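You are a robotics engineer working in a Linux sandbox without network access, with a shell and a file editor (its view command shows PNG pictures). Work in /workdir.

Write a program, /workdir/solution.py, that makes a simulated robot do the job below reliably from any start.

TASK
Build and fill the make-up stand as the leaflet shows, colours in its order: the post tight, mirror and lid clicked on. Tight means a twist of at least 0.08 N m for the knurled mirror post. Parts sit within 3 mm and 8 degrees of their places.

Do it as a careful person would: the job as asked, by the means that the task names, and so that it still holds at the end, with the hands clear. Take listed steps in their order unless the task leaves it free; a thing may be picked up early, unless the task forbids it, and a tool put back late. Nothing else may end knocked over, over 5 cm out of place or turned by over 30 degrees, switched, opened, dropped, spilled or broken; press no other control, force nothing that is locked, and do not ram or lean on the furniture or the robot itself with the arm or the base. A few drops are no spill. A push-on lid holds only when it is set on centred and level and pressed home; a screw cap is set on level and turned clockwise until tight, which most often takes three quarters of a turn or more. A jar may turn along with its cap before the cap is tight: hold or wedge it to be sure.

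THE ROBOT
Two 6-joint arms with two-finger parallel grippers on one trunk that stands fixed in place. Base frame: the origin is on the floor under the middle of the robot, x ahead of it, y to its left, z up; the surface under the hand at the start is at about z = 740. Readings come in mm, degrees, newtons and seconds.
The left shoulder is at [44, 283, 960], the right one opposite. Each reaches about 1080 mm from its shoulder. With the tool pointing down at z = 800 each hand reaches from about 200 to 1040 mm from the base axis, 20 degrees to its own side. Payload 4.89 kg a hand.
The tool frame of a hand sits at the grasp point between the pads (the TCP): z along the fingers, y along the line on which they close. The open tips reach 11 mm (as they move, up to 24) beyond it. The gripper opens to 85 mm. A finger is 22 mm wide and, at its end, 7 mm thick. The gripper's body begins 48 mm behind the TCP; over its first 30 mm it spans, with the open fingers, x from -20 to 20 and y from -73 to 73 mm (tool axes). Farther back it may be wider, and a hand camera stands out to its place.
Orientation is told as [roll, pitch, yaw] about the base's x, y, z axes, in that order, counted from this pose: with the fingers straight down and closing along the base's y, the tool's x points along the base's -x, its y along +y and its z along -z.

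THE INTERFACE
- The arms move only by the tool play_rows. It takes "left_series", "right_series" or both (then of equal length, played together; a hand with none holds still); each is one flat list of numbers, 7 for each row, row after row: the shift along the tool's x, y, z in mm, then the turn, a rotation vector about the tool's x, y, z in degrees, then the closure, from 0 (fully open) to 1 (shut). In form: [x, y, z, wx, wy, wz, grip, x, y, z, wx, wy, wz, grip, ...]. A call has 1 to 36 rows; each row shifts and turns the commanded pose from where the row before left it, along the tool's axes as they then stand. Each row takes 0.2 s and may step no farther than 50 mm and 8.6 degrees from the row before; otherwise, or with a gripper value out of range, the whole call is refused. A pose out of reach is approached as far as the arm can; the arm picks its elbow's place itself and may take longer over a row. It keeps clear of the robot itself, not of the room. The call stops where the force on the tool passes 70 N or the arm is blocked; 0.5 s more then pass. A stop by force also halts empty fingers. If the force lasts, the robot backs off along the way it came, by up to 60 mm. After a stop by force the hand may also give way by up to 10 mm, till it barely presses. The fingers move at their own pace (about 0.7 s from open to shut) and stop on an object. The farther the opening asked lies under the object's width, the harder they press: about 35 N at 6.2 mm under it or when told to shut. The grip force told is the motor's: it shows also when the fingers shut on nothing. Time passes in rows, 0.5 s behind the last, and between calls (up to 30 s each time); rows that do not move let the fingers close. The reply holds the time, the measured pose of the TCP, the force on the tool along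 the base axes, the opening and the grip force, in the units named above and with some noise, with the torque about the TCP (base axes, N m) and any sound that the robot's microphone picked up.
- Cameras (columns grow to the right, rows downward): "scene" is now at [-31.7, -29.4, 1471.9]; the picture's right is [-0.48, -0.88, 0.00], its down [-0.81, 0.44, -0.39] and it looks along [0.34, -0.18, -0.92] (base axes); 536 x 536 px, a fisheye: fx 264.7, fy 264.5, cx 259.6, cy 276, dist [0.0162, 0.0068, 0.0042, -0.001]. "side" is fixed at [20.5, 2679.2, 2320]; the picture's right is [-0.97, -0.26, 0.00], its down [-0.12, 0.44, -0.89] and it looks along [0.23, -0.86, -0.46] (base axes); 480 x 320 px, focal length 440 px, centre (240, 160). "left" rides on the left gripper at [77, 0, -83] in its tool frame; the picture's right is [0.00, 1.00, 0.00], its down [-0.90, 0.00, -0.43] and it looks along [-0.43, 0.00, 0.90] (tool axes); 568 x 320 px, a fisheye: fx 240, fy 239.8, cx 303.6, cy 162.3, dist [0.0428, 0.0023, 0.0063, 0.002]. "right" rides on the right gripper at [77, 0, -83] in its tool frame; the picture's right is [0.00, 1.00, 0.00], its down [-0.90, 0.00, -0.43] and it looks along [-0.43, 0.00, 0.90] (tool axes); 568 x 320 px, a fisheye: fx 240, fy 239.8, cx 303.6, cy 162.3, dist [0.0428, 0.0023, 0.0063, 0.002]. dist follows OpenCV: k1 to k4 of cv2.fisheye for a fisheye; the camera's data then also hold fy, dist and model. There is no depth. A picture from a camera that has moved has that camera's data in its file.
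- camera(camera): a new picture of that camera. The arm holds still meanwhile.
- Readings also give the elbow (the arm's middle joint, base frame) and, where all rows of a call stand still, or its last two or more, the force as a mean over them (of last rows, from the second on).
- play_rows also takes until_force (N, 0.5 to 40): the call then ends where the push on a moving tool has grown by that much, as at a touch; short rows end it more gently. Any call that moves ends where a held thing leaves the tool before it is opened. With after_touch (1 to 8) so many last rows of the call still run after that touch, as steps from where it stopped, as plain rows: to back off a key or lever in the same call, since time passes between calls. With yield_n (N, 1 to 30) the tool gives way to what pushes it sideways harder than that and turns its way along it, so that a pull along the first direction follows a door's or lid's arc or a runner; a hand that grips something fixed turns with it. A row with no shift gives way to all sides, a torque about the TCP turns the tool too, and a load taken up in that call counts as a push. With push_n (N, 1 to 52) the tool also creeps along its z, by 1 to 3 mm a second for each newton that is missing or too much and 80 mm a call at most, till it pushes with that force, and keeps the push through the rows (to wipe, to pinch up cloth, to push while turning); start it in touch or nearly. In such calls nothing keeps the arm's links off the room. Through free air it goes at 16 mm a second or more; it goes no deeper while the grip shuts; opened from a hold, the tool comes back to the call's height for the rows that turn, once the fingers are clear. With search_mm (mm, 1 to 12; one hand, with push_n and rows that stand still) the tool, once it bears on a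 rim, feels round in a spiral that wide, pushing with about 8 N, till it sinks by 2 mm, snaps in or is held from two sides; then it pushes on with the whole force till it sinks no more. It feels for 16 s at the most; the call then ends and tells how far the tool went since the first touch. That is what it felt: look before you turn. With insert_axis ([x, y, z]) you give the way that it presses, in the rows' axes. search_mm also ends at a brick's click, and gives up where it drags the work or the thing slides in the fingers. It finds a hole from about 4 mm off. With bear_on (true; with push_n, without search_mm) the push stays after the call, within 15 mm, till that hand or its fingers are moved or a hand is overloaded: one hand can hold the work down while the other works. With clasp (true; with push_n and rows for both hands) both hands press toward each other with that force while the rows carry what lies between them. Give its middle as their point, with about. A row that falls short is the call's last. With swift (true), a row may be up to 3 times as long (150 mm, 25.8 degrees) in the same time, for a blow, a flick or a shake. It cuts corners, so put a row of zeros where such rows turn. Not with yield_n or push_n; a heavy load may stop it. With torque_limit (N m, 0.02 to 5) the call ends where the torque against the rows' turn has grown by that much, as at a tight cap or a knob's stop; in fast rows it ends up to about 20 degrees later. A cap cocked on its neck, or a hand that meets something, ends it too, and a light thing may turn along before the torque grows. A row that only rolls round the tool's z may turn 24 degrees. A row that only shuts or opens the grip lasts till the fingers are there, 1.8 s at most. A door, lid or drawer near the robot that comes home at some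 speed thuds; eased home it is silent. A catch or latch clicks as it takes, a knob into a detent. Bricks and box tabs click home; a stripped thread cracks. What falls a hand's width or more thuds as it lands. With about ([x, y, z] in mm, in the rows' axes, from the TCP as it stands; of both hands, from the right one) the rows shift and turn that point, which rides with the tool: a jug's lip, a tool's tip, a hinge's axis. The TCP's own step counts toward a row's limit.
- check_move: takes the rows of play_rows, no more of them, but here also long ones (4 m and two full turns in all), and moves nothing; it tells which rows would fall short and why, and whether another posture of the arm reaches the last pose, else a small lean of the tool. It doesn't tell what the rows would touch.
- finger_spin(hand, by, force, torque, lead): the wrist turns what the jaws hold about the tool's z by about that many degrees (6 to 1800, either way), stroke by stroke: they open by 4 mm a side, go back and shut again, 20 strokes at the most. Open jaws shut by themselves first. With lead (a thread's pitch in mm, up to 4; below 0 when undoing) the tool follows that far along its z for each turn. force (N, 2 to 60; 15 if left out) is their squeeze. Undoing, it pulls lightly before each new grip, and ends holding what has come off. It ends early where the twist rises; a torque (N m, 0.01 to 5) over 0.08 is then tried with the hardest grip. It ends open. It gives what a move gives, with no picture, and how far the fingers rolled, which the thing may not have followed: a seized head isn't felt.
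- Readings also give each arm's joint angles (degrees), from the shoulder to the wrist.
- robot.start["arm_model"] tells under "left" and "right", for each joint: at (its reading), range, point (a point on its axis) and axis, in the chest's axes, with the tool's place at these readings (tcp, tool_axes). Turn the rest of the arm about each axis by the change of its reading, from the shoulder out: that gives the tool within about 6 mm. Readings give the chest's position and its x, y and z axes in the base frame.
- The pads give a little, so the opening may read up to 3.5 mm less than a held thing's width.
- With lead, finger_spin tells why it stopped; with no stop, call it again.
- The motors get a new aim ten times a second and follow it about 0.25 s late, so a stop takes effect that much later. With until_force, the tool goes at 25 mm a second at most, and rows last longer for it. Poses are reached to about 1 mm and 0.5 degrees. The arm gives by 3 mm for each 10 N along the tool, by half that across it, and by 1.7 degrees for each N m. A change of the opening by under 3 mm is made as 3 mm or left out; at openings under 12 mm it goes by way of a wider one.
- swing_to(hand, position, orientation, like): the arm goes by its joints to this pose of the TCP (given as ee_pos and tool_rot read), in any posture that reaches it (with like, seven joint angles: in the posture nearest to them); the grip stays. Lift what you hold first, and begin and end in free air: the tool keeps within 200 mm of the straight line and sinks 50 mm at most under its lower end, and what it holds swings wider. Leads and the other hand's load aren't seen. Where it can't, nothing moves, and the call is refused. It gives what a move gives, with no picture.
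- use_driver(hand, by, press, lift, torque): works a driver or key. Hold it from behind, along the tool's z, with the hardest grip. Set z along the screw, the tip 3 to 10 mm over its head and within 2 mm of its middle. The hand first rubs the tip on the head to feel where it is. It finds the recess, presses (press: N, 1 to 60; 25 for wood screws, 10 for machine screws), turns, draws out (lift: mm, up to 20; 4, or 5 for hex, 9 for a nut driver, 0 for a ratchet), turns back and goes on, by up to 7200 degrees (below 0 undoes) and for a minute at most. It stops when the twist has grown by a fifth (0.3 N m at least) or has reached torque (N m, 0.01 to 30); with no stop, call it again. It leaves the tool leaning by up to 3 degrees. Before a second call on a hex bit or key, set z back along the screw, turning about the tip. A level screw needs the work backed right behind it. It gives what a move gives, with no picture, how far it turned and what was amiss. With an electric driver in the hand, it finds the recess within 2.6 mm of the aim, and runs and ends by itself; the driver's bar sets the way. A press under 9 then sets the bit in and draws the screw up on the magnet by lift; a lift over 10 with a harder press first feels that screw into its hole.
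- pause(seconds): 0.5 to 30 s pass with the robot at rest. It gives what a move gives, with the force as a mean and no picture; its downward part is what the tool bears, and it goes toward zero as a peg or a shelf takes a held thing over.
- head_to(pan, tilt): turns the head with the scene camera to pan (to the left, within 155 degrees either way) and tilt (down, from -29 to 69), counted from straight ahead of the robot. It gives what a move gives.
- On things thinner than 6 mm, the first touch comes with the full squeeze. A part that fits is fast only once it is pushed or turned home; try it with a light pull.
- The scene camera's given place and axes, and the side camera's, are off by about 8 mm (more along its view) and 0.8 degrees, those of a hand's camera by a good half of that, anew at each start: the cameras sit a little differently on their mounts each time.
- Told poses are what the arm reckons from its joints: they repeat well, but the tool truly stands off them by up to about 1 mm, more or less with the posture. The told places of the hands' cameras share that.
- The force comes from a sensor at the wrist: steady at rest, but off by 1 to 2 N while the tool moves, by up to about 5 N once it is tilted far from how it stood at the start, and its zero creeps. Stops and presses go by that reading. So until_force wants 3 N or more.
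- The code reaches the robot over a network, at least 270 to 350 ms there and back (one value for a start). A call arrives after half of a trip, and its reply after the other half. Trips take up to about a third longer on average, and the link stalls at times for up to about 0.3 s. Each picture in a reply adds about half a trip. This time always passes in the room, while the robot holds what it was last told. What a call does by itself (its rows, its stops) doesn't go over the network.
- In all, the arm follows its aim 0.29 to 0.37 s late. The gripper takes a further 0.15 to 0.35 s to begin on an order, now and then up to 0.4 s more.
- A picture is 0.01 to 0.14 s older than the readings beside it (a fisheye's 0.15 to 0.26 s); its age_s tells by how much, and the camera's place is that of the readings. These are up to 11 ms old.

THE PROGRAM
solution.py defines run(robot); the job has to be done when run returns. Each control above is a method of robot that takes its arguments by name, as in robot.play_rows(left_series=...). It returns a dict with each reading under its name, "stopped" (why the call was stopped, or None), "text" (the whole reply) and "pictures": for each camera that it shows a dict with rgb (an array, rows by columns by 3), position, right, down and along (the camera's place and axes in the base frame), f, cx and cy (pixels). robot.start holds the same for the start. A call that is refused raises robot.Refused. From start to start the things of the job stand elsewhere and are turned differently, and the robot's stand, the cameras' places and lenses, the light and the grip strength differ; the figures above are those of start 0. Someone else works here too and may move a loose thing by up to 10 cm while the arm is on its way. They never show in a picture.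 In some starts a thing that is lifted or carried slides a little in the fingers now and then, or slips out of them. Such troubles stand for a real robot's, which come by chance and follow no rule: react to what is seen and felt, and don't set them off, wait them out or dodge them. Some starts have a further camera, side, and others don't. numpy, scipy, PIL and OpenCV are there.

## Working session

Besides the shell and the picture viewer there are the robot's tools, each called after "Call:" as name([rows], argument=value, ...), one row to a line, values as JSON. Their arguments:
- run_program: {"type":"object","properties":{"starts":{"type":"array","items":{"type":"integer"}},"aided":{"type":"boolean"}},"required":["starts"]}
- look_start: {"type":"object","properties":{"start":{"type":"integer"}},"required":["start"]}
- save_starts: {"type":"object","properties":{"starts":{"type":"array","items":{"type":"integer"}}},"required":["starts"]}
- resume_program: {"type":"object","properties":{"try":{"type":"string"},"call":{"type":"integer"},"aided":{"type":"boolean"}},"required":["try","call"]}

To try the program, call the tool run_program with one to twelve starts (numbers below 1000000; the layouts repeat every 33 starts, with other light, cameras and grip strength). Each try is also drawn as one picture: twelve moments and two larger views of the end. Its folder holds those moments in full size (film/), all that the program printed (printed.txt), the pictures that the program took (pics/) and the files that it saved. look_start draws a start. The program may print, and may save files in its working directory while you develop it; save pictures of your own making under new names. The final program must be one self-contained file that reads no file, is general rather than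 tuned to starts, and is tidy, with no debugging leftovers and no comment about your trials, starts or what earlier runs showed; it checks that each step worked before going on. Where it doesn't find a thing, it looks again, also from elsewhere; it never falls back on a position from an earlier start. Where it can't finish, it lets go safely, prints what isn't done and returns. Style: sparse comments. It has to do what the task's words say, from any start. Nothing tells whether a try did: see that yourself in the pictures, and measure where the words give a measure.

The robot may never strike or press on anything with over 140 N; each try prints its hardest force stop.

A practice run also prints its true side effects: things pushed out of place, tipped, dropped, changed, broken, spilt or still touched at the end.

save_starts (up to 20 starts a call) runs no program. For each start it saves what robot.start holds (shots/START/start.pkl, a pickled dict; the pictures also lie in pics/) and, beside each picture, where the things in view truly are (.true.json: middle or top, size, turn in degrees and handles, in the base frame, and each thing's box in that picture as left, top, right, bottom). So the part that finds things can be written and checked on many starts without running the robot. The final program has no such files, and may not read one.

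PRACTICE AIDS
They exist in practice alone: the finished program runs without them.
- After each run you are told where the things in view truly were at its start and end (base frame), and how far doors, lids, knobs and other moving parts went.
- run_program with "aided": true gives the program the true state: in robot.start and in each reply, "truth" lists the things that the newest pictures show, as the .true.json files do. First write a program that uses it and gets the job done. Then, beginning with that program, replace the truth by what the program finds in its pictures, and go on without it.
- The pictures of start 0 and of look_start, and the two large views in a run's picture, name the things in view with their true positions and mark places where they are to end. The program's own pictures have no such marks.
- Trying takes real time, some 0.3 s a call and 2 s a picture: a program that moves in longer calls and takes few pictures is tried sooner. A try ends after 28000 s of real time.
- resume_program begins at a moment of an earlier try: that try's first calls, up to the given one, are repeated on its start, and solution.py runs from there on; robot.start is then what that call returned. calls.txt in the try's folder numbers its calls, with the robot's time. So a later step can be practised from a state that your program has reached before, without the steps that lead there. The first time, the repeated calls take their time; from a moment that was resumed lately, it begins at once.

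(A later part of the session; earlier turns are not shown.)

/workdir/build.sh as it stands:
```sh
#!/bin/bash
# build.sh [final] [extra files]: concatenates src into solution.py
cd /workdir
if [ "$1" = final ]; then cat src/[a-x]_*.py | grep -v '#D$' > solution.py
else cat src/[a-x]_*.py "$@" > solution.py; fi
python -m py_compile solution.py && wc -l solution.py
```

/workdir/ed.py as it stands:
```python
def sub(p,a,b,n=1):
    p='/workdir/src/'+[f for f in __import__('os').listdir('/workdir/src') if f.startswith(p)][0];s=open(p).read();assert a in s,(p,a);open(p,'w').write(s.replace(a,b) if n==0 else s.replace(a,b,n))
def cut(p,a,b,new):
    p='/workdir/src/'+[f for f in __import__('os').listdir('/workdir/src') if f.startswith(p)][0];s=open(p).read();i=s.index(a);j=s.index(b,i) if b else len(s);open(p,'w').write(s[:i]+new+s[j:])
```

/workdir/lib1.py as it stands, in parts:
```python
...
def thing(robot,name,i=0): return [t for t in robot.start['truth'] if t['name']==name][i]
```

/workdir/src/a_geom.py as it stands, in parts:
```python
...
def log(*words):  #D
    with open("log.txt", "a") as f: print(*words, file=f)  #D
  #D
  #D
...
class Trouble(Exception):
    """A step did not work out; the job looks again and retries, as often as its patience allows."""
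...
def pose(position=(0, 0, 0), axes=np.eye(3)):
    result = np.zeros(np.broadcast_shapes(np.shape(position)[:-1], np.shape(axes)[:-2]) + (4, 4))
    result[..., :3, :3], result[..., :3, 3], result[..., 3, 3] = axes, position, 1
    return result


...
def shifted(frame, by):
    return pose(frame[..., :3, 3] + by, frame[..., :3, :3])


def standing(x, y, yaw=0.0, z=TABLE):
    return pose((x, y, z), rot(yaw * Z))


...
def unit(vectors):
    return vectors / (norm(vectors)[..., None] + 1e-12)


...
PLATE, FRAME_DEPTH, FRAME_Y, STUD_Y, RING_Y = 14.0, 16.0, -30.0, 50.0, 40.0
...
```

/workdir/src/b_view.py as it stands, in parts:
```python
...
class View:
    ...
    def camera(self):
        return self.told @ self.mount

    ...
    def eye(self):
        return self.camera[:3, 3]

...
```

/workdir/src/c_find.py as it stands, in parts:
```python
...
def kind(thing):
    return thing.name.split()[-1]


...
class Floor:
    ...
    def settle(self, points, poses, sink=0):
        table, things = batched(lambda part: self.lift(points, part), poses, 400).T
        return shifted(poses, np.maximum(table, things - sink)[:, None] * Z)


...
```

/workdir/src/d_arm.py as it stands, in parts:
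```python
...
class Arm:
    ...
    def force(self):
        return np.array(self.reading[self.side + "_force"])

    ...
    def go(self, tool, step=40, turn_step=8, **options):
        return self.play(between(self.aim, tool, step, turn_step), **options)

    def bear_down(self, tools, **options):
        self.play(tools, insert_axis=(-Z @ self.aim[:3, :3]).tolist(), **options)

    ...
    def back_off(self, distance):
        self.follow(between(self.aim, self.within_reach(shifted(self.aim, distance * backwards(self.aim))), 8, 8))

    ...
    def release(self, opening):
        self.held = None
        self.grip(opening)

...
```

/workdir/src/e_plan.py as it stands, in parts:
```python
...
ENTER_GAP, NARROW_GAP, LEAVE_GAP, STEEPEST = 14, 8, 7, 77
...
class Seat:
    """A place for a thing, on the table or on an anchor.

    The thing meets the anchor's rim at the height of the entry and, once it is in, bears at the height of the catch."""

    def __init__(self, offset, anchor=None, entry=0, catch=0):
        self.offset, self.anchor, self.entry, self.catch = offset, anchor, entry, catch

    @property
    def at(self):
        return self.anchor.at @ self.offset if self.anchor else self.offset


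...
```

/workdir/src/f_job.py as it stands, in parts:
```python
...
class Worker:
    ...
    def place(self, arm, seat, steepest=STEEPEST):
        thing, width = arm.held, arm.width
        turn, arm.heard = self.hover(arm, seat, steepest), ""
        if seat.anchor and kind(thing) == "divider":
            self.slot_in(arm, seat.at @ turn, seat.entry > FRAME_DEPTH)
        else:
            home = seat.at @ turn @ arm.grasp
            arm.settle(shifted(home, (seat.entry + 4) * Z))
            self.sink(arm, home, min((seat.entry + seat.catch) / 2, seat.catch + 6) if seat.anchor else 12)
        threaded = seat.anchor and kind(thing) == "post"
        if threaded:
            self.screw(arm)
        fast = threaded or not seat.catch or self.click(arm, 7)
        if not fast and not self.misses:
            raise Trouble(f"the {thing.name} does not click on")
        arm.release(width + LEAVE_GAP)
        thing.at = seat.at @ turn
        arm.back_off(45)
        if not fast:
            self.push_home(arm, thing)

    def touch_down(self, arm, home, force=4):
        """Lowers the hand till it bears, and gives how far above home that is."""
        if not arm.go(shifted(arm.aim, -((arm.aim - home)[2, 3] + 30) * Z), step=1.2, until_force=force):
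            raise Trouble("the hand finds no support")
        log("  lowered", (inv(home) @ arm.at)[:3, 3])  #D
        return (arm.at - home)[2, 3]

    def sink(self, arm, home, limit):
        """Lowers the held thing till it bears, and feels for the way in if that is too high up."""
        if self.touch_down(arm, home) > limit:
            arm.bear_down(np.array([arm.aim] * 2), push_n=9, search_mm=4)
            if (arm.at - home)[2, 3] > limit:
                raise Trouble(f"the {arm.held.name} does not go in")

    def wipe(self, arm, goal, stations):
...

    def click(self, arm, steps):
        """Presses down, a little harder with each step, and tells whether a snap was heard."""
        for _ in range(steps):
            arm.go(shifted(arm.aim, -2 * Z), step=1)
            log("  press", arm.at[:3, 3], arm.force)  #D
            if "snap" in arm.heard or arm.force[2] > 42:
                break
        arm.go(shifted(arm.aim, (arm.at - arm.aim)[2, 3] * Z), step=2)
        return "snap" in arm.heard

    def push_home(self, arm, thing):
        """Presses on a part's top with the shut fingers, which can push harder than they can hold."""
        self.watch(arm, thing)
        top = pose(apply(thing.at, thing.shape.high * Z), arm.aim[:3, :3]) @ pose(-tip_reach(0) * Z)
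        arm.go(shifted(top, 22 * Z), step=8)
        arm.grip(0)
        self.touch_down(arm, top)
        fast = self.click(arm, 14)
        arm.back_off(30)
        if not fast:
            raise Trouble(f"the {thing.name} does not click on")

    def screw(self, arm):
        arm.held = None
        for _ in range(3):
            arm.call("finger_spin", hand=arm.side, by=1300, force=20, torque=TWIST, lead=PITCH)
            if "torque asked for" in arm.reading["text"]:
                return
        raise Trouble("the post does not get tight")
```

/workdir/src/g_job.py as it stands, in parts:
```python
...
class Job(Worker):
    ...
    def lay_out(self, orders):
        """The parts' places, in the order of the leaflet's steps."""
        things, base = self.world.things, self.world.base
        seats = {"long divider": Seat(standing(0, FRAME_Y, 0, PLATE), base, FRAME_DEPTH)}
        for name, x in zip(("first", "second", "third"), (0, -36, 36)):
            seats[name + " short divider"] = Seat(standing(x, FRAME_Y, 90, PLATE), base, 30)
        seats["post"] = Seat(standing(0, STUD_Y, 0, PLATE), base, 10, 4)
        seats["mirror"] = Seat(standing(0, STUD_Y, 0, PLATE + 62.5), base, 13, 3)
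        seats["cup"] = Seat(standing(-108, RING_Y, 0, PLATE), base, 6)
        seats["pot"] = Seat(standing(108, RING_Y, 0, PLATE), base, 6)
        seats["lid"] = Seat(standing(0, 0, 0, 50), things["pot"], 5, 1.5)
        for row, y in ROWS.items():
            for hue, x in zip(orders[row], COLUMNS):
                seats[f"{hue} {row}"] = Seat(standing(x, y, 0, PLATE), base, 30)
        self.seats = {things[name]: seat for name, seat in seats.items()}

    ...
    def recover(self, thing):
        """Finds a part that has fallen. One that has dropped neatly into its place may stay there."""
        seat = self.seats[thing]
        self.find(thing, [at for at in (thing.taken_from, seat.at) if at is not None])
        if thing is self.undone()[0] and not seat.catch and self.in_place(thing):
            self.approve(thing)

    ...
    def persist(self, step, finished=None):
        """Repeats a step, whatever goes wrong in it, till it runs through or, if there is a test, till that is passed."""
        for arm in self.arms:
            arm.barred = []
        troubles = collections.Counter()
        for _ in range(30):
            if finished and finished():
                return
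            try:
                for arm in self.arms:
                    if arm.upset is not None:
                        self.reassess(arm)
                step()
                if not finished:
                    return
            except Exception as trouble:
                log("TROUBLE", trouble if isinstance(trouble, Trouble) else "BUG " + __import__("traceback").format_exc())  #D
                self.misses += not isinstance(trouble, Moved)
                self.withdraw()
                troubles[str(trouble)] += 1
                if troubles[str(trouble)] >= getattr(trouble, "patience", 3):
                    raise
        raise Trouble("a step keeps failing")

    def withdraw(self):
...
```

```bash
cd /workdir; cp -r src /tmp/src_v1; python - <<'E'
from ed import *
sub('e','''    The thing meets the anchor's rim at the height of the entry and, once it is in, bears at the height of the catch."""

    def __init__(self, offset, anchor=None, entry=0, catch=0):
        self.offset, self.anchor, self.entry, self.catch = offset, anchor, entry, catch
''','''    The thing meets the anchor's rim at the height of the entry; once it is in, it bears below the limit."""

    def __init__(self, offset, anchor=None, entry=0, limit=12, fastens=False):
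        self.offset, self.anchor, self.entry, self.limit, self.fastens = offset, anchor, entry, limit, fastens
''')
sub('g','base, 10, 4)','base, 10, 7, fastens=True)')
sub('g','base, 13, 3)','base, 13, 2, fastens=True)')
sub('g','standing(-108, RING_Y, 0, PLATE), base, 6)','standing(-108, RING_Y, 0, PLATE), base, 6, 3)')
sub('g','standing(108, RING_Y, 0, PLATE), base, 6)','standing(108, RING_Y, 0, PLATE), base, 6, 3)')
sub('g','things["pot"], 5, 1.5)','things["pot"], 5, 3.2, fastens=True)')
sub('g','Seat(standing(x, y, 0, PLATE), base, 30)','Seat(standing(x, y, 0, PLATE), base, 30, 6)')
sub('g','not seat.catch and','not seat.fastens and')
sub('g','''                if troubles[str(trouble)] >= getattr(trouble, "patience", 3):
                    raise
''','''                if troubles[str(trouble)] >= getattr(trouble, "patience", 3):
                    raise
                print("Trying again:", trouble)
''')
sub('f','''            home = seat.at @ turn @ arm.grasp
            arm.settle(shifted(home, (seat.entry + 4) * Z))
            self.sink(arm, home, min((seat.entry + seat.catch) / 2, seat.catch + 6) if seat.anchor else 12)
        threaded = seat.anchor and kind(thing) == "post"
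        if threaded:
            self.screw(arm)
        fast = threaded or not seat.catch or self.click(arm, 7)
        if not fast and not self.misses:
            raise Trouble(f"the {thing.name} does not click on")
''','''            self.sink(arm, seat, seat.at @ turn @ arm.grasp)
        threaded = seat.fastens and kind(thing) == "post"
        if threaded:
            self.screw(arm)
        fast = threaded or not seat.fastens or self.click(arm)
''')
sub('f','''    def sink(self, arm, home, limit):
        """Lowers the held thing till it bears, and feels for the way in if that is too high up."""
        if self.touch_down(arm, home) > limit:
            arm.bear_down(np.array([arm.aim] * 2), push_n=9, search_mm=4)
            if (arm.at - home)[2, 3] > limit:
                raise Trouble(f"the {arm.held.name} does not go in")
''','''    def sink(self, arm, seat, home):
        """Lowers the held thing till it bears. If that is too high up, it feels for the way in, also from either side."""
        limit, height, across = seat.limit, 4, unit(np.cross(home[:3, 1], Z))
        for aside in (0, 3, -3) if seat.fastens else (0,):
            arm.settle(shifted(home, (seat.entry + height) * Z + aside * across))
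            height = self.touch_down(arm, home)
            if height > limit:
                if seat.fastens:  # it may have slid in the fingers, so only a drop shows that it is in
                    limit = height - 0.4 * seat.entry
                arm.bear_down(np.array([arm.aim] * 2), push_n=9, search_mm=4)
                height = (arm.at - home)[2, 3]
                log("  searched", round(height, 1), round(limit, 1))  #D
            if height <= limit or "snap" in arm.heard:
                return
            arm.go(shifted(arm.aim, seat.entry * Z), step=3)
        raise Trouble(f"the {arm.held.name} does not go in")
''')
sub('f','''    def click(self, arm, steps):
        """Presses down, a little harder with each step, and tells whether a snap was heard."""
        for _ in range(steps):
''','''    def click(self, arm):
        """Presses down harder and harder, till a snap is heard or the fingers slide, and tells if it snapped."""
        start = arm.at
        for _ in range(14):
''')
sub('f','''if "snap" in arm.heard or arm.force[2] > 42:''','''if "snap" in arm.heard or arm.force[2] > 42 or (start - arm.at)[2, 3] > 5:''')
sub('f','self.click(arm, 14)','self.click(arm)')
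E
diff -r /tmp/src_v1 src | grep -c '^[<>]'
cat > x_mir.py <<'E'


def run(robot):
    job = Job(robot)
    arm = job.arms[0]
    arm.opening = 5.0
    arm.held = job.world.things["mirror"]; arm.grasp = np.eye(4)
    seat = Seat(np.eye(4), None, 13, 2, True)
    axes = arm.aim[:3, :3]
    def post():
        return [x["centre"] for x in robot.camera(camera="scene")["truth"] + robot.camera(camera="left")["truth"] if "post" in x["name"]][0]
    for dx, dy, dz in [(0, 3.5, 0), (0, -3.5, 0), (0, 5.5, 0), (0, -5.5, 0), (2.5, 2, 0), (-2.5, -2, 0), (0, 3, 6), (0, 0, -5), (0, 4.5, 0), (0, 0, 0)]:
        p = post()
        home = pose((p[0] - 1 + dx, p[1] - 1.5 + dy, 919.6 + dz), axes)
        arm.go(shifted(home, (24 - dz) * Z), step=3)
        t0 = arm.reading["time_s"]
        try:
            job.sink(arm, seat, home); ok = "in"
        except Trouble as t:
            ok = str(t)
        print(dx, dy, dz, p[:2], ok, arm.at[:3, 3].round(1), round(arm.reading["time_s"] - t0))
        if (dx, dy, dz) != (0, 0, 0):
            arm.go(shifted(arm.aim, 18 * Z), step=3)
    print("click", job.click(arm), arm.at[2, 3], arm.force)
E
./build.sh x_mir.py
```

```text
64
2313 solution.py
```

Call:
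resume_program(try="040_start306", call=280, aided=true)

```text
start 306: the program ran to its end; ended at 1176 s after 94 calls; force stops 0; side effects: mstand mirror is still touched; picture: runs/043_start306/film.png
truly, at the start (base frame, mm): bamboo stand base middle [807.0, 51.0, 755.0], turned -93.0 degrees; long divider middle [876.0, 361.0, 763.0], turned -79.0 degrees; short divider middle [824.0, 391.0, 763.0], turned -79.0 degrees; short divider middle [780.0, 382.0, 763.0], turned -79.0 degrees; short divider middle [737.0, 374.0, 763.0], turned -79.0 degrees; black brush cup middle [663.0, 127.0, 783.0], turned -83.0 degrees; teal cotton pot middle [985.0, -211.0, 768.0], turned -170.0 degrees; red lipstick middle [779.0, -137.0, 776.0], turned -45.0 degrees; red nail polish middle [710.0, -248.0, 776.0], turned 168.0 degrees; orange lipstick middle [806.0, -420.0, 776.0], turned -156.0 degrees; orange nail polish middle [821.0, -285.0, 776.0], turned -5.0 degrees; pink lipstick middle [617.0, -42.0, 776.0], turned -60.0 degrees; pink nail polish middle [812.0, -223.0, 776.0], turned 75.0 degrees; purple lipstick middle [869.0, -341.0, 776.0], turned 97.0 degrees; purple nail polish middle [1019.0, 23.0, 776.0], turned 159.0 degrees; knurled mirror post middle [984.0, 118.0, 752.0], turned 137.0 degrees
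truly, at the end (base frame, mm): bamboo stand base middle [795.0, 54.0, 755.0], turned -91.0 degrees; long divider middle [765.0, 55.0, 769.0], turned -91.0 degrees; short divider middle [765.0, 54.0, 769.0], turned -1.0 degrees; short divider middle [766.0, 90.0, 769.0], turned -1.0 degrees; short divider middle [764.0, 18.0, 769.0], turned -1.0 degrees; black brush cup middle [663.0, 127.0, 783.0], turned -83.0 degrees; teal cotton pot middle [985.0, -211.0, 768.0], turned -170.0 degrees; red lipstick middle [779.0, -137.0, 776.0], turned -45.0 degrees; red nail polish middle [710.0, -248.0, 776.0], turned 168.0 degrees; orange lipstick middle [806.0, -420.0, 776.0], turned -156.0 degrees; orange nail polish middle [821.0, -285.0, 776.0], turned -5.0 degrees; pink lipstick middle [617.0, -42.0, 776.0], turned -60.0 degrees; pink nail polish middle [812.0, -223.0, 776.0], turned 75.0 degrees; purple lipstick middle [869.0, -341.0, 776.0], turned 97.0 degrees; purple nail polish middle [1019.0, 23.0, 776.0], turned 159.0 degrees; knurled mirror post middle [845.0, 53.0, 791.0], turned 89.0 degrees
0 3.5 0 [846.0, 52.0] in [846.3  49.7 916.9] 26
0 -3.5 0 [847.0, 52.0] in [847.1  51.  915.2] 26
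0 5.5 0 [848.0, 52.0] in [846.6  52.  914.4] 18
0 -5.5 0 [848.0, 52.0] in [844.2  50.8 909. ] 53
2.5 2 0 [845.0, 53.0] in [846.6  53.3 920.7] 8
-2.5 -2 0 [845.0, 53.0] in [841.4  48.8 920.5] 8
0 3 6 [845.0, 53.0] in [843.6  54.6 920.8] 8
0 0 -5 [845.0, 53.0] in [845.6  51.  908.8] 17
0 4.5 0 [845.0, 53.0] in [843.4  56.1 920. ] 8
0 0 0 [845.0, 53.0] in [844.1  51.5 917.7] 9
click False 910.8 [-0.1 -1.  -1.6]
```

```bash
cd /workdir; grep -v "settle\|look" runs/043_start306/log.txt | cut -c1-230
```

```text
   left 950.5 [845.   53.5 930. ] [-0.5 -0.2 -0.9] 12.2 []
  lowered [  0.52   0.02 -10.4 ]
   left 969.1 [846.3  49.7 916.9] [-3.2  1.1  6.3] 12.2 ['the left tool went since the first touch: [1.4, -3.6, -2.8]']
  searched -2.7 5.2
   left 981.4 [846.1  47.4 926.8] [-0.8  1.2 -1.5] 12.2 []
  lowered [-0.39 -0.06 -7.2 ]
   left 999.8 [847.1  51.  915.2] [-4.5 -3.6  7.1] 12.2 ['the left tool went since the first touch: [0.9, 3.2, -3.0]']
  searched -4.4 2.0
   left 1012.2 [847.4  56.2 927. ] [-0.1  0.1  0.2] 12.2 []
  lowered [-0.2  -0.37 -7.4 ]
   left 1022.4 [846.6  52.  914.4] [-0.1 -1.2  0.2] 12.2 ['the left tool went since the first touch: [-0.5, -4.1, -12.3]', 'stopped in row 2 (left hand): it sank and bears again, or is held from two sides; the commanded pose is no
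  searched -5.2 2.2
   left 1035.0 [847.5  44.4 925.8] [ 0.1 -0.4  0.4] 12.2 []
  lowered [ 0.59 -0.5  -6.2 ]
   left 1052.6 [849.2  44.6 922.4] [0.7 0.1 4.9] 12.2 ['the left tool went since the first touch: [2.2, 0.2, -3.1]']
  searched 2.8 1.0
   left 1062.3 [847.6  48.3 921.5] [-0.6 -0.5 -1.2] 12.2 []
  lowered [-3.31 -0.49 -1.91]
   left 1080.9 [844.2  50.8 909. ] [ 0.8 -1.4  6.6] 12.2 ['the left tool went since the first touch: [-3.5, 2.0, -2.9]']
  searched -10.6 -3.3
   left 1094.7 [846.6  53.3 920.7] [-0.1 -0.6 -0.2] 12.2 []
  lowered [ 0.2 -0.1 -1.1]
   left 1107.8 [841.4  48.8 920.5] [-0.5 -0.2  0.2] 12.2 []
  lowered [ 0.7   0.08 -0.9 ]
   left 1120.4 [843.6  54.6 920.8] [-0.1 -0.8 -0.7] 12.2 []
  lowered [-0.1   0.39  4.8 ]
   left 1133.3 [844.3  52.3 920.6] [ 0.5 -0.5 -0.3] 12.2 []
  lowered [-0.8  -0.25 -6.  ]
   left 1141.9 [845.6  51.  908.8] [-1.2 -0.5  2. ] 12.2 ['the left tool went since the first touch: [1.2, -1.6, -11.8]', 'stopped in row 2 (left hand): it sank and bears again, or is held from two sides; the commanded pose is now
  searched -5.8 0.8
   left 1155.7 [843.4  56.1 920. ] [-0.8 -0.2 -0.1] 12.2 []
  lowered [-0.08  0.6  -0.4 ]
   left 1169.1 [844.1  51.5 917.7] [-0.1  0.2 -2.1] 12.2 []
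  lowered [-0.01 -0.11  1.9 ]
  press [844.1  51.7 916.4] [ 0.1  0.  -1.7]
  press [844.2  51.5 914.1] [ 0.  -0.4 -1.7]
  press [844.1  51.4 912.7] [-0.5 -0.4 -1.6]
  press [844.3  51.6 910.2] [-0.3 -0.7 -1.5]
```

View /workdir/runs/043_start306/film.png

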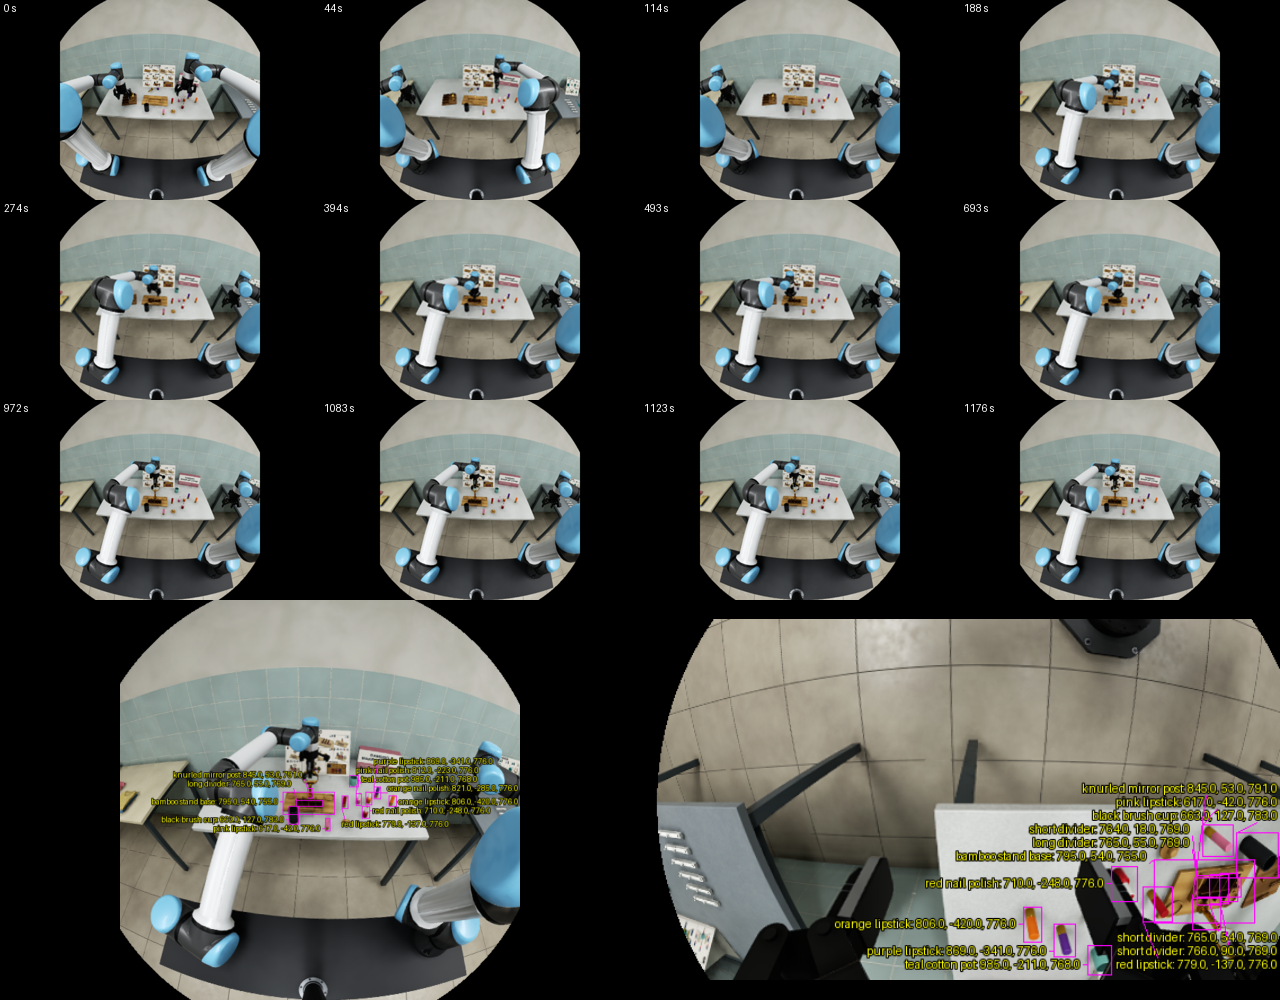

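```bash
cd /workdir; python - <<'E'
from ed import *
sub('f','''        limit, height, across = seat.limit, 4, unit(np.cross(home[:3, 1], Z))
''','''        height, across = 4, unit(np.cross(home[:3, 1], Z))
        limit = -np.inf if seat.fastens and self.misses else seat.limit
''')
sub('f','0.4 * seat.entry','0.45 * seat.entry')
sub('f','''        """Presses down harder and harder, till a snap is heard or the fingers slide, and tells if it snapped."""
        start = arm.at
        for _ in range(14):
''','''        """Presses down, a little harder with each step, and tells whether a snap was heard."""
        for _ in range(11):
''')
sub('f',''' or (start - arm.at)[2, 3] > 5:''',':')
E
sed -n 262,305p src/f_job.py
cat > x_mir.py <<'E'


def run(robot):
    job = Job(robot)
    arm = job.arms[0]
    arm.opening = 5.0
    mirror = arm.held = job.world.things["mirror"]; arm.grasp = np.eye(4)
    seat = Seat(np.eye(4), None, 13, 2, True)
    axes = arm.aim[:3, :3]
    def post():
        return [x["centre"] for x in robot.camera(camera="scene")["truth"] + robot.camera(camera="left")["truth"] if "post" in x["name"]][0]
    tests = [(0, 7, 0), (0, 0, 1), (3, -3, 1)]
    for dx, dy, job.misses in tests:
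        p = post()
        home = pose((p[0] - 1 + dx, p[1] - 1.5 + dy, 919.6), axes)
        arm.go(shifted(home, 24 * Z), step=3)
        t0 = arm.reading["time_s"]
        try:
            job.sink(arm, seat, home); ok = "in"
        except Trouble as t:
            ok = str(t)
        print(dx, dy, p[:2], ok, arm.at[:3, 3].round(1), round(arm.reading["time_s"] - t0))
        if (dx, dy, job.misses) != tests[-1]:
            arm.go(shifted(arm.aim, 18 * Z), step=3)
    fast = job.click(arm)
    print("click", fast, arm.at[2, 3], arm.force)
    arm.release(arm.width + LEAVE_GAP)
    arm.back_off(45)
    if not fast:
        p = post()
        mirror.at = standing(p[0], p[1], 88, 816.5)
        job.watch = lambda *a: None
        job.push_home(arm, mirror)
        print("pushed home")
E
./build.sh x_mir.py
```

```text
    def place(self, arm, seat, steepest=STEEPEST):
        thing, width = arm.held, arm.width
        turn, arm.heard = self.hover(arm, seat, steepest), ""
        if seat.anchor and kind(thing) == "divider":
            self.slot_in(arm, seat.at @ turn, seat.entry > FRAME_DEPTH)
        else:
            self.sink(arm, seat, seat.at @ turn @ arm.grasp)
        threaded = seat.fastens and kind(thing) == "post"
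        if threaded:
            self.screw(arm)
        fast = threaded or not seat.fastens or self.click(arm)
        arm.release(width + LEAVE_GAP)
        thing.at = seat.at @ turn
        arm.back_off(45)
        if not fast:
            self.push_home(arm, thing)

    def touch_down(self, arm, home, force=4):
        """Lowers the hand till it bears, and gives how far above home that is."""
        if not arm.go(shifted(arm.aim, -((arm.aim - home)[2, 3] + 30) * Z), step=1.2, until_force=force):
            raise Trouble("the hand finds no support")
        log("  lowered", (inv(home) @ arm.at)[:3, 3])  #D
        return (arm.at - home)[2, 3]

    def sink(self, arm, seat, home):
        """Lowers the held thing till it bears. If that is too high up, it feels for the way in, also from either side."""
        height, across = 4, unit(np.cross(home[:3, 1], Z))
        limit = -np.inf if seat.fastens and self.misses else seat.limit
        for aside in (0, 3, -3) if seat.fastens else (0,):
            arm.settle(shifted(home, (seat.entry + height) * Z + aside * across))
            height = self.touch_down(arm, home)
            if height > limit:
                if seat.fastens:  # it may have slid in the fingers, so only a drop shows that it is in
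                    limit = height - 0.45 * seat.entry
                arm.bear_down(np.array([arm.aim] * 2), push_n=9, search_mm=4)
                height = (arm.at - home)[2, 3]
                log("  searched", round(height, 1), round(limit, 1))  #D
            if height <= limit or "snap" in arm.heard:
                return
            arm.go(shifted(arm.aim, seat.entry * Z), step=3)
        raise Trouble(f"the {arm.held.name} does not go in")

    def wipe(self, arm, goal, stations):
        """Leads the held divider through stations, each reached in so many rows.
2323 solution.py
```

Call:
resume_program(try="040_start306", call=280, aided=true)

```text
start 306: the program ran to its end; ended at 1095 s after 61 calls; force stops 0; side effects: none; picture: runs/044_start306/film.png
truly, at the start (base frame, mm): bamboo stand base middle [807.0, 51.0, 755.0], turned -93.0 degrees; long divider middle [876.0, 361.0, 763.0], turned -79.0 degrees; short divider middle [824.0, 391.0, 763.0], turned -79.0 degrees; short divider middle [780.0, 382.0, 763.0], turned -79.0 degrees; short divider middle [737.0, 374.0, 763.0], turned -79.0 degrees; black brush cup middle [663.0, 127.0, 783.0], turned -83.0 degrees; teal cotton pot middle [985.0, -211.0, 768.0], turned -170.0 degrees; red lipstick middle [779.0, -137.0, 776.0], turned -45.0 degrees; red nail polish middle [710.0, -248.0, 776.0], turned 168.0 degrees; orange lipstick middle [806.0, -420.0, 776.0], turned -156.0 degrees; orange nail polish middle [821.0, -285.0, 776.0], turned -5.0 degrees; pink lipstick middle [617.0, -42.0, 776.0], turned -60.0 degrees; pink nail polish middle [812.0, -223.0, 776.0], turned 75.0 degrees; purple lipstick middle [869.0, -341.0, 776.0], turned 97.0 degrees; purple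 nail polish middle [1019.0, 23.0, 776.0], turned 159.0 degrees; knurled mirror post middle [984.0, 118.0, 752.0], turned 137.0 degrees
truly, at the end (base frame, mm): bamboo stand base middle [798.0, 53.0, 755.0], turned -91.0 degrees; long divider middle [768.0, 53.0, 769.0], turned -91.0 degrees; short divider middle [768.0, 53.0, 769.0], turned 0.0 degrees; short divider middle [769.0, 89.0, 769.0], turned -1.0 degrees; short divider middle [768.0, 17.0, 769.0], turned 0.0 degrees; black brush cup middle [663.0, 127.0, 783.0], turned -83.0 degrees; teal cotton pot middle [985.0, -211.0, 768.0], turned -170.0 degrees; red lipstick middle [779.0, -137.0, 776.0], turned -45.0 degrees; red nail polish middle [710.0, -248.0, 776.0], turned 168.0 degrees; orange lipstick middle [806.0, -420.0, 776.0], turned -156.0 degrees; orange nail polish middle [821.0, -285.0, 776.0], turned -5.0 degrees; pink lipstick middle [617.0, -42.0, 776.0], turned -60.0 degrees; pink nail polish middle [812.0, -223.0, 776.0], turned 75.0 degrees; purple lipstick middle [869.0, -341.0, 776.0], turned 97.0 degrees; purple nail polish middle [1019.0, 23.0, 776.0], turned 159.0 degrees; knurled mirror post middle [848.0, 53.0, 791.0], turned 90.0 degrees
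0 7 [846.0, 52.0] in [843.1  52.4 918.4] 18
0 0 [845.0, 53.0] in [846.8  54.3 916.7] 39
3 -3 [848.0, 52.0] in [847.8  50.5 912.6] 40
click False 901.3 [-0.3  0.9  3.2]
pushed home
```

```bash
cd /workdir; grep -v "settle\|look" runs/044_start306/log.txt | cut -c1-200
```

```text
   left 947.9 [845.4  57.3 931.6] [ 0.4 -0.1 -0.3] 12.2 []
  lowered [  0.21  -0.36 -12.  ]
   left 961.1 [843.1  52.4 918.4] [ 0.   0.1 -0.5] 12.2 ['the left tool went since the first touch: [-2.2, -5.0, -13.1]', 'stopped in row 2 (left hand): it sank and bears again, or is held from two si
  searched -1.2 6.1
   left 972.2 [844.1  51.5 918.3] [-0.4  0.8 -0.4] 12.2 []
  lowered [-0.01 -0.1   1.3 ]
   left 989.8 [846.9  53.  916.1] [-5.3  0.4  6.8] 12.2 ['the left tool went since the first touch: [3.1, 1.6, -1.8]']
  searched -3.5 -7.2
   left 997.6 [843.9  53.9 927.8] [-0.1 -0.1 -1. ] 12.2 []
  lowered [-2.38  0.2  -8.2 ]
   left 1005.0 [846.8  54.3 916.7] [ 0.3 -1.   3.1] 12.2 ['the left tool went since the first touch: [3.0, 0.6, -10.9]', 'stopped in row 2 (left hand): it sank and bears again, or is held from two sid
  searched -2.9 2.3
   left 1016.0 [850.   47.  927.4] [0.3 0.8 0.2] 12.2 []
  lowered [ 0.51  0.01 -7.8 ]
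   left 1033.6 [850.4  43.7 923.9] [1.9 0.6 4.8] 12.2 ['the left tool went since the first touch: [0.5, -3.5, -3.5]']
  searched 4.3 1.9
   left 1043.6 [850.   50.2 923.9] [ 0.1 -0.1 -0.2] 12.2 []
  lowered [-2.69  0.1  -4.3 ]
   left 1049.8 [847.8  50.5 912.6] [-1.   0.7  0.8] 12.2 ['the left tool went since the first touch: [-2.7, 0.4, -11.5]', 'stopped in row 2 (left hand): it sank and bears again, or is held from two si
  searched -7.0 -1.6
  press [847.6  50.5 912.4] [-0.9  0.9  3.1]
  press [847.4  50.8 911.9] [-0.9  0.9  6.4]
  press [847.4  50.5 911.8] [-1.9  2.3 10.5]
  press [847.4  50.9 911.7] [-1.7  1.5 13.8]
  press [847.5  50.8 911.5] [-2.   2.7 16.9]
  press [847.6  50.3 909.9] [-2.3  1.8 17.5]
  press [847.5  50.3 908.3] [-2.   0.6 17.7]
  press [847.5  50.1 906.4] [-1.8  1.3 17.8]
  press [847.6  50.  904.4] [-2.   0.7 18.1]
  press [847.7  49.8 902.6] [-2.1  1.1 18.1]
  press [847.8  49.7 900.7] [-2.5  1.2 18. ]
   left 1080.6 [848.   53.4 948.5] [-0.5 -0.2  0.8] 0.0 []
  lowered [ 0.17  0.19 -1.01]
  press [848.   53.4 948.4] [-0.7 -0.5  3.1]
  press [847.9  53.4 948.3] [-0.9 -0.3  6.5]
  press [848.   53.4 948.2] [-0.9 -0.1  9.9]
  press [848.1  53.3 948.2] [-1.  0. 13.]
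  press [848.2  53.2 948.1] [-1.5  0.1 16.4]
  press [848.4  53.1 947.9] [-1.7  0.3 19.5]
   left 1090.2 [848.6  52.9 946.9] [-2.7  1.4 20.3] 0.0 ['heard: snap']
  press [848.6  52.9 946.9] [-2.7  1.4 20.3]
```

```bash
cd /workdir; ./build.sh; python fake.py q 0 7 2>&1 | tail -4 | cut -c1-200
```

```text
2289 solution.py
0 ok sim 822 cpu 41 picks 19 [('base', 18.9, (array([-60., -15.]), -15), [])] set()
7 ok sim 826 cpu 49 picks 20 [('base', 33.2, (array([-120.,   45.]), 45), ['cup'])] set()
```

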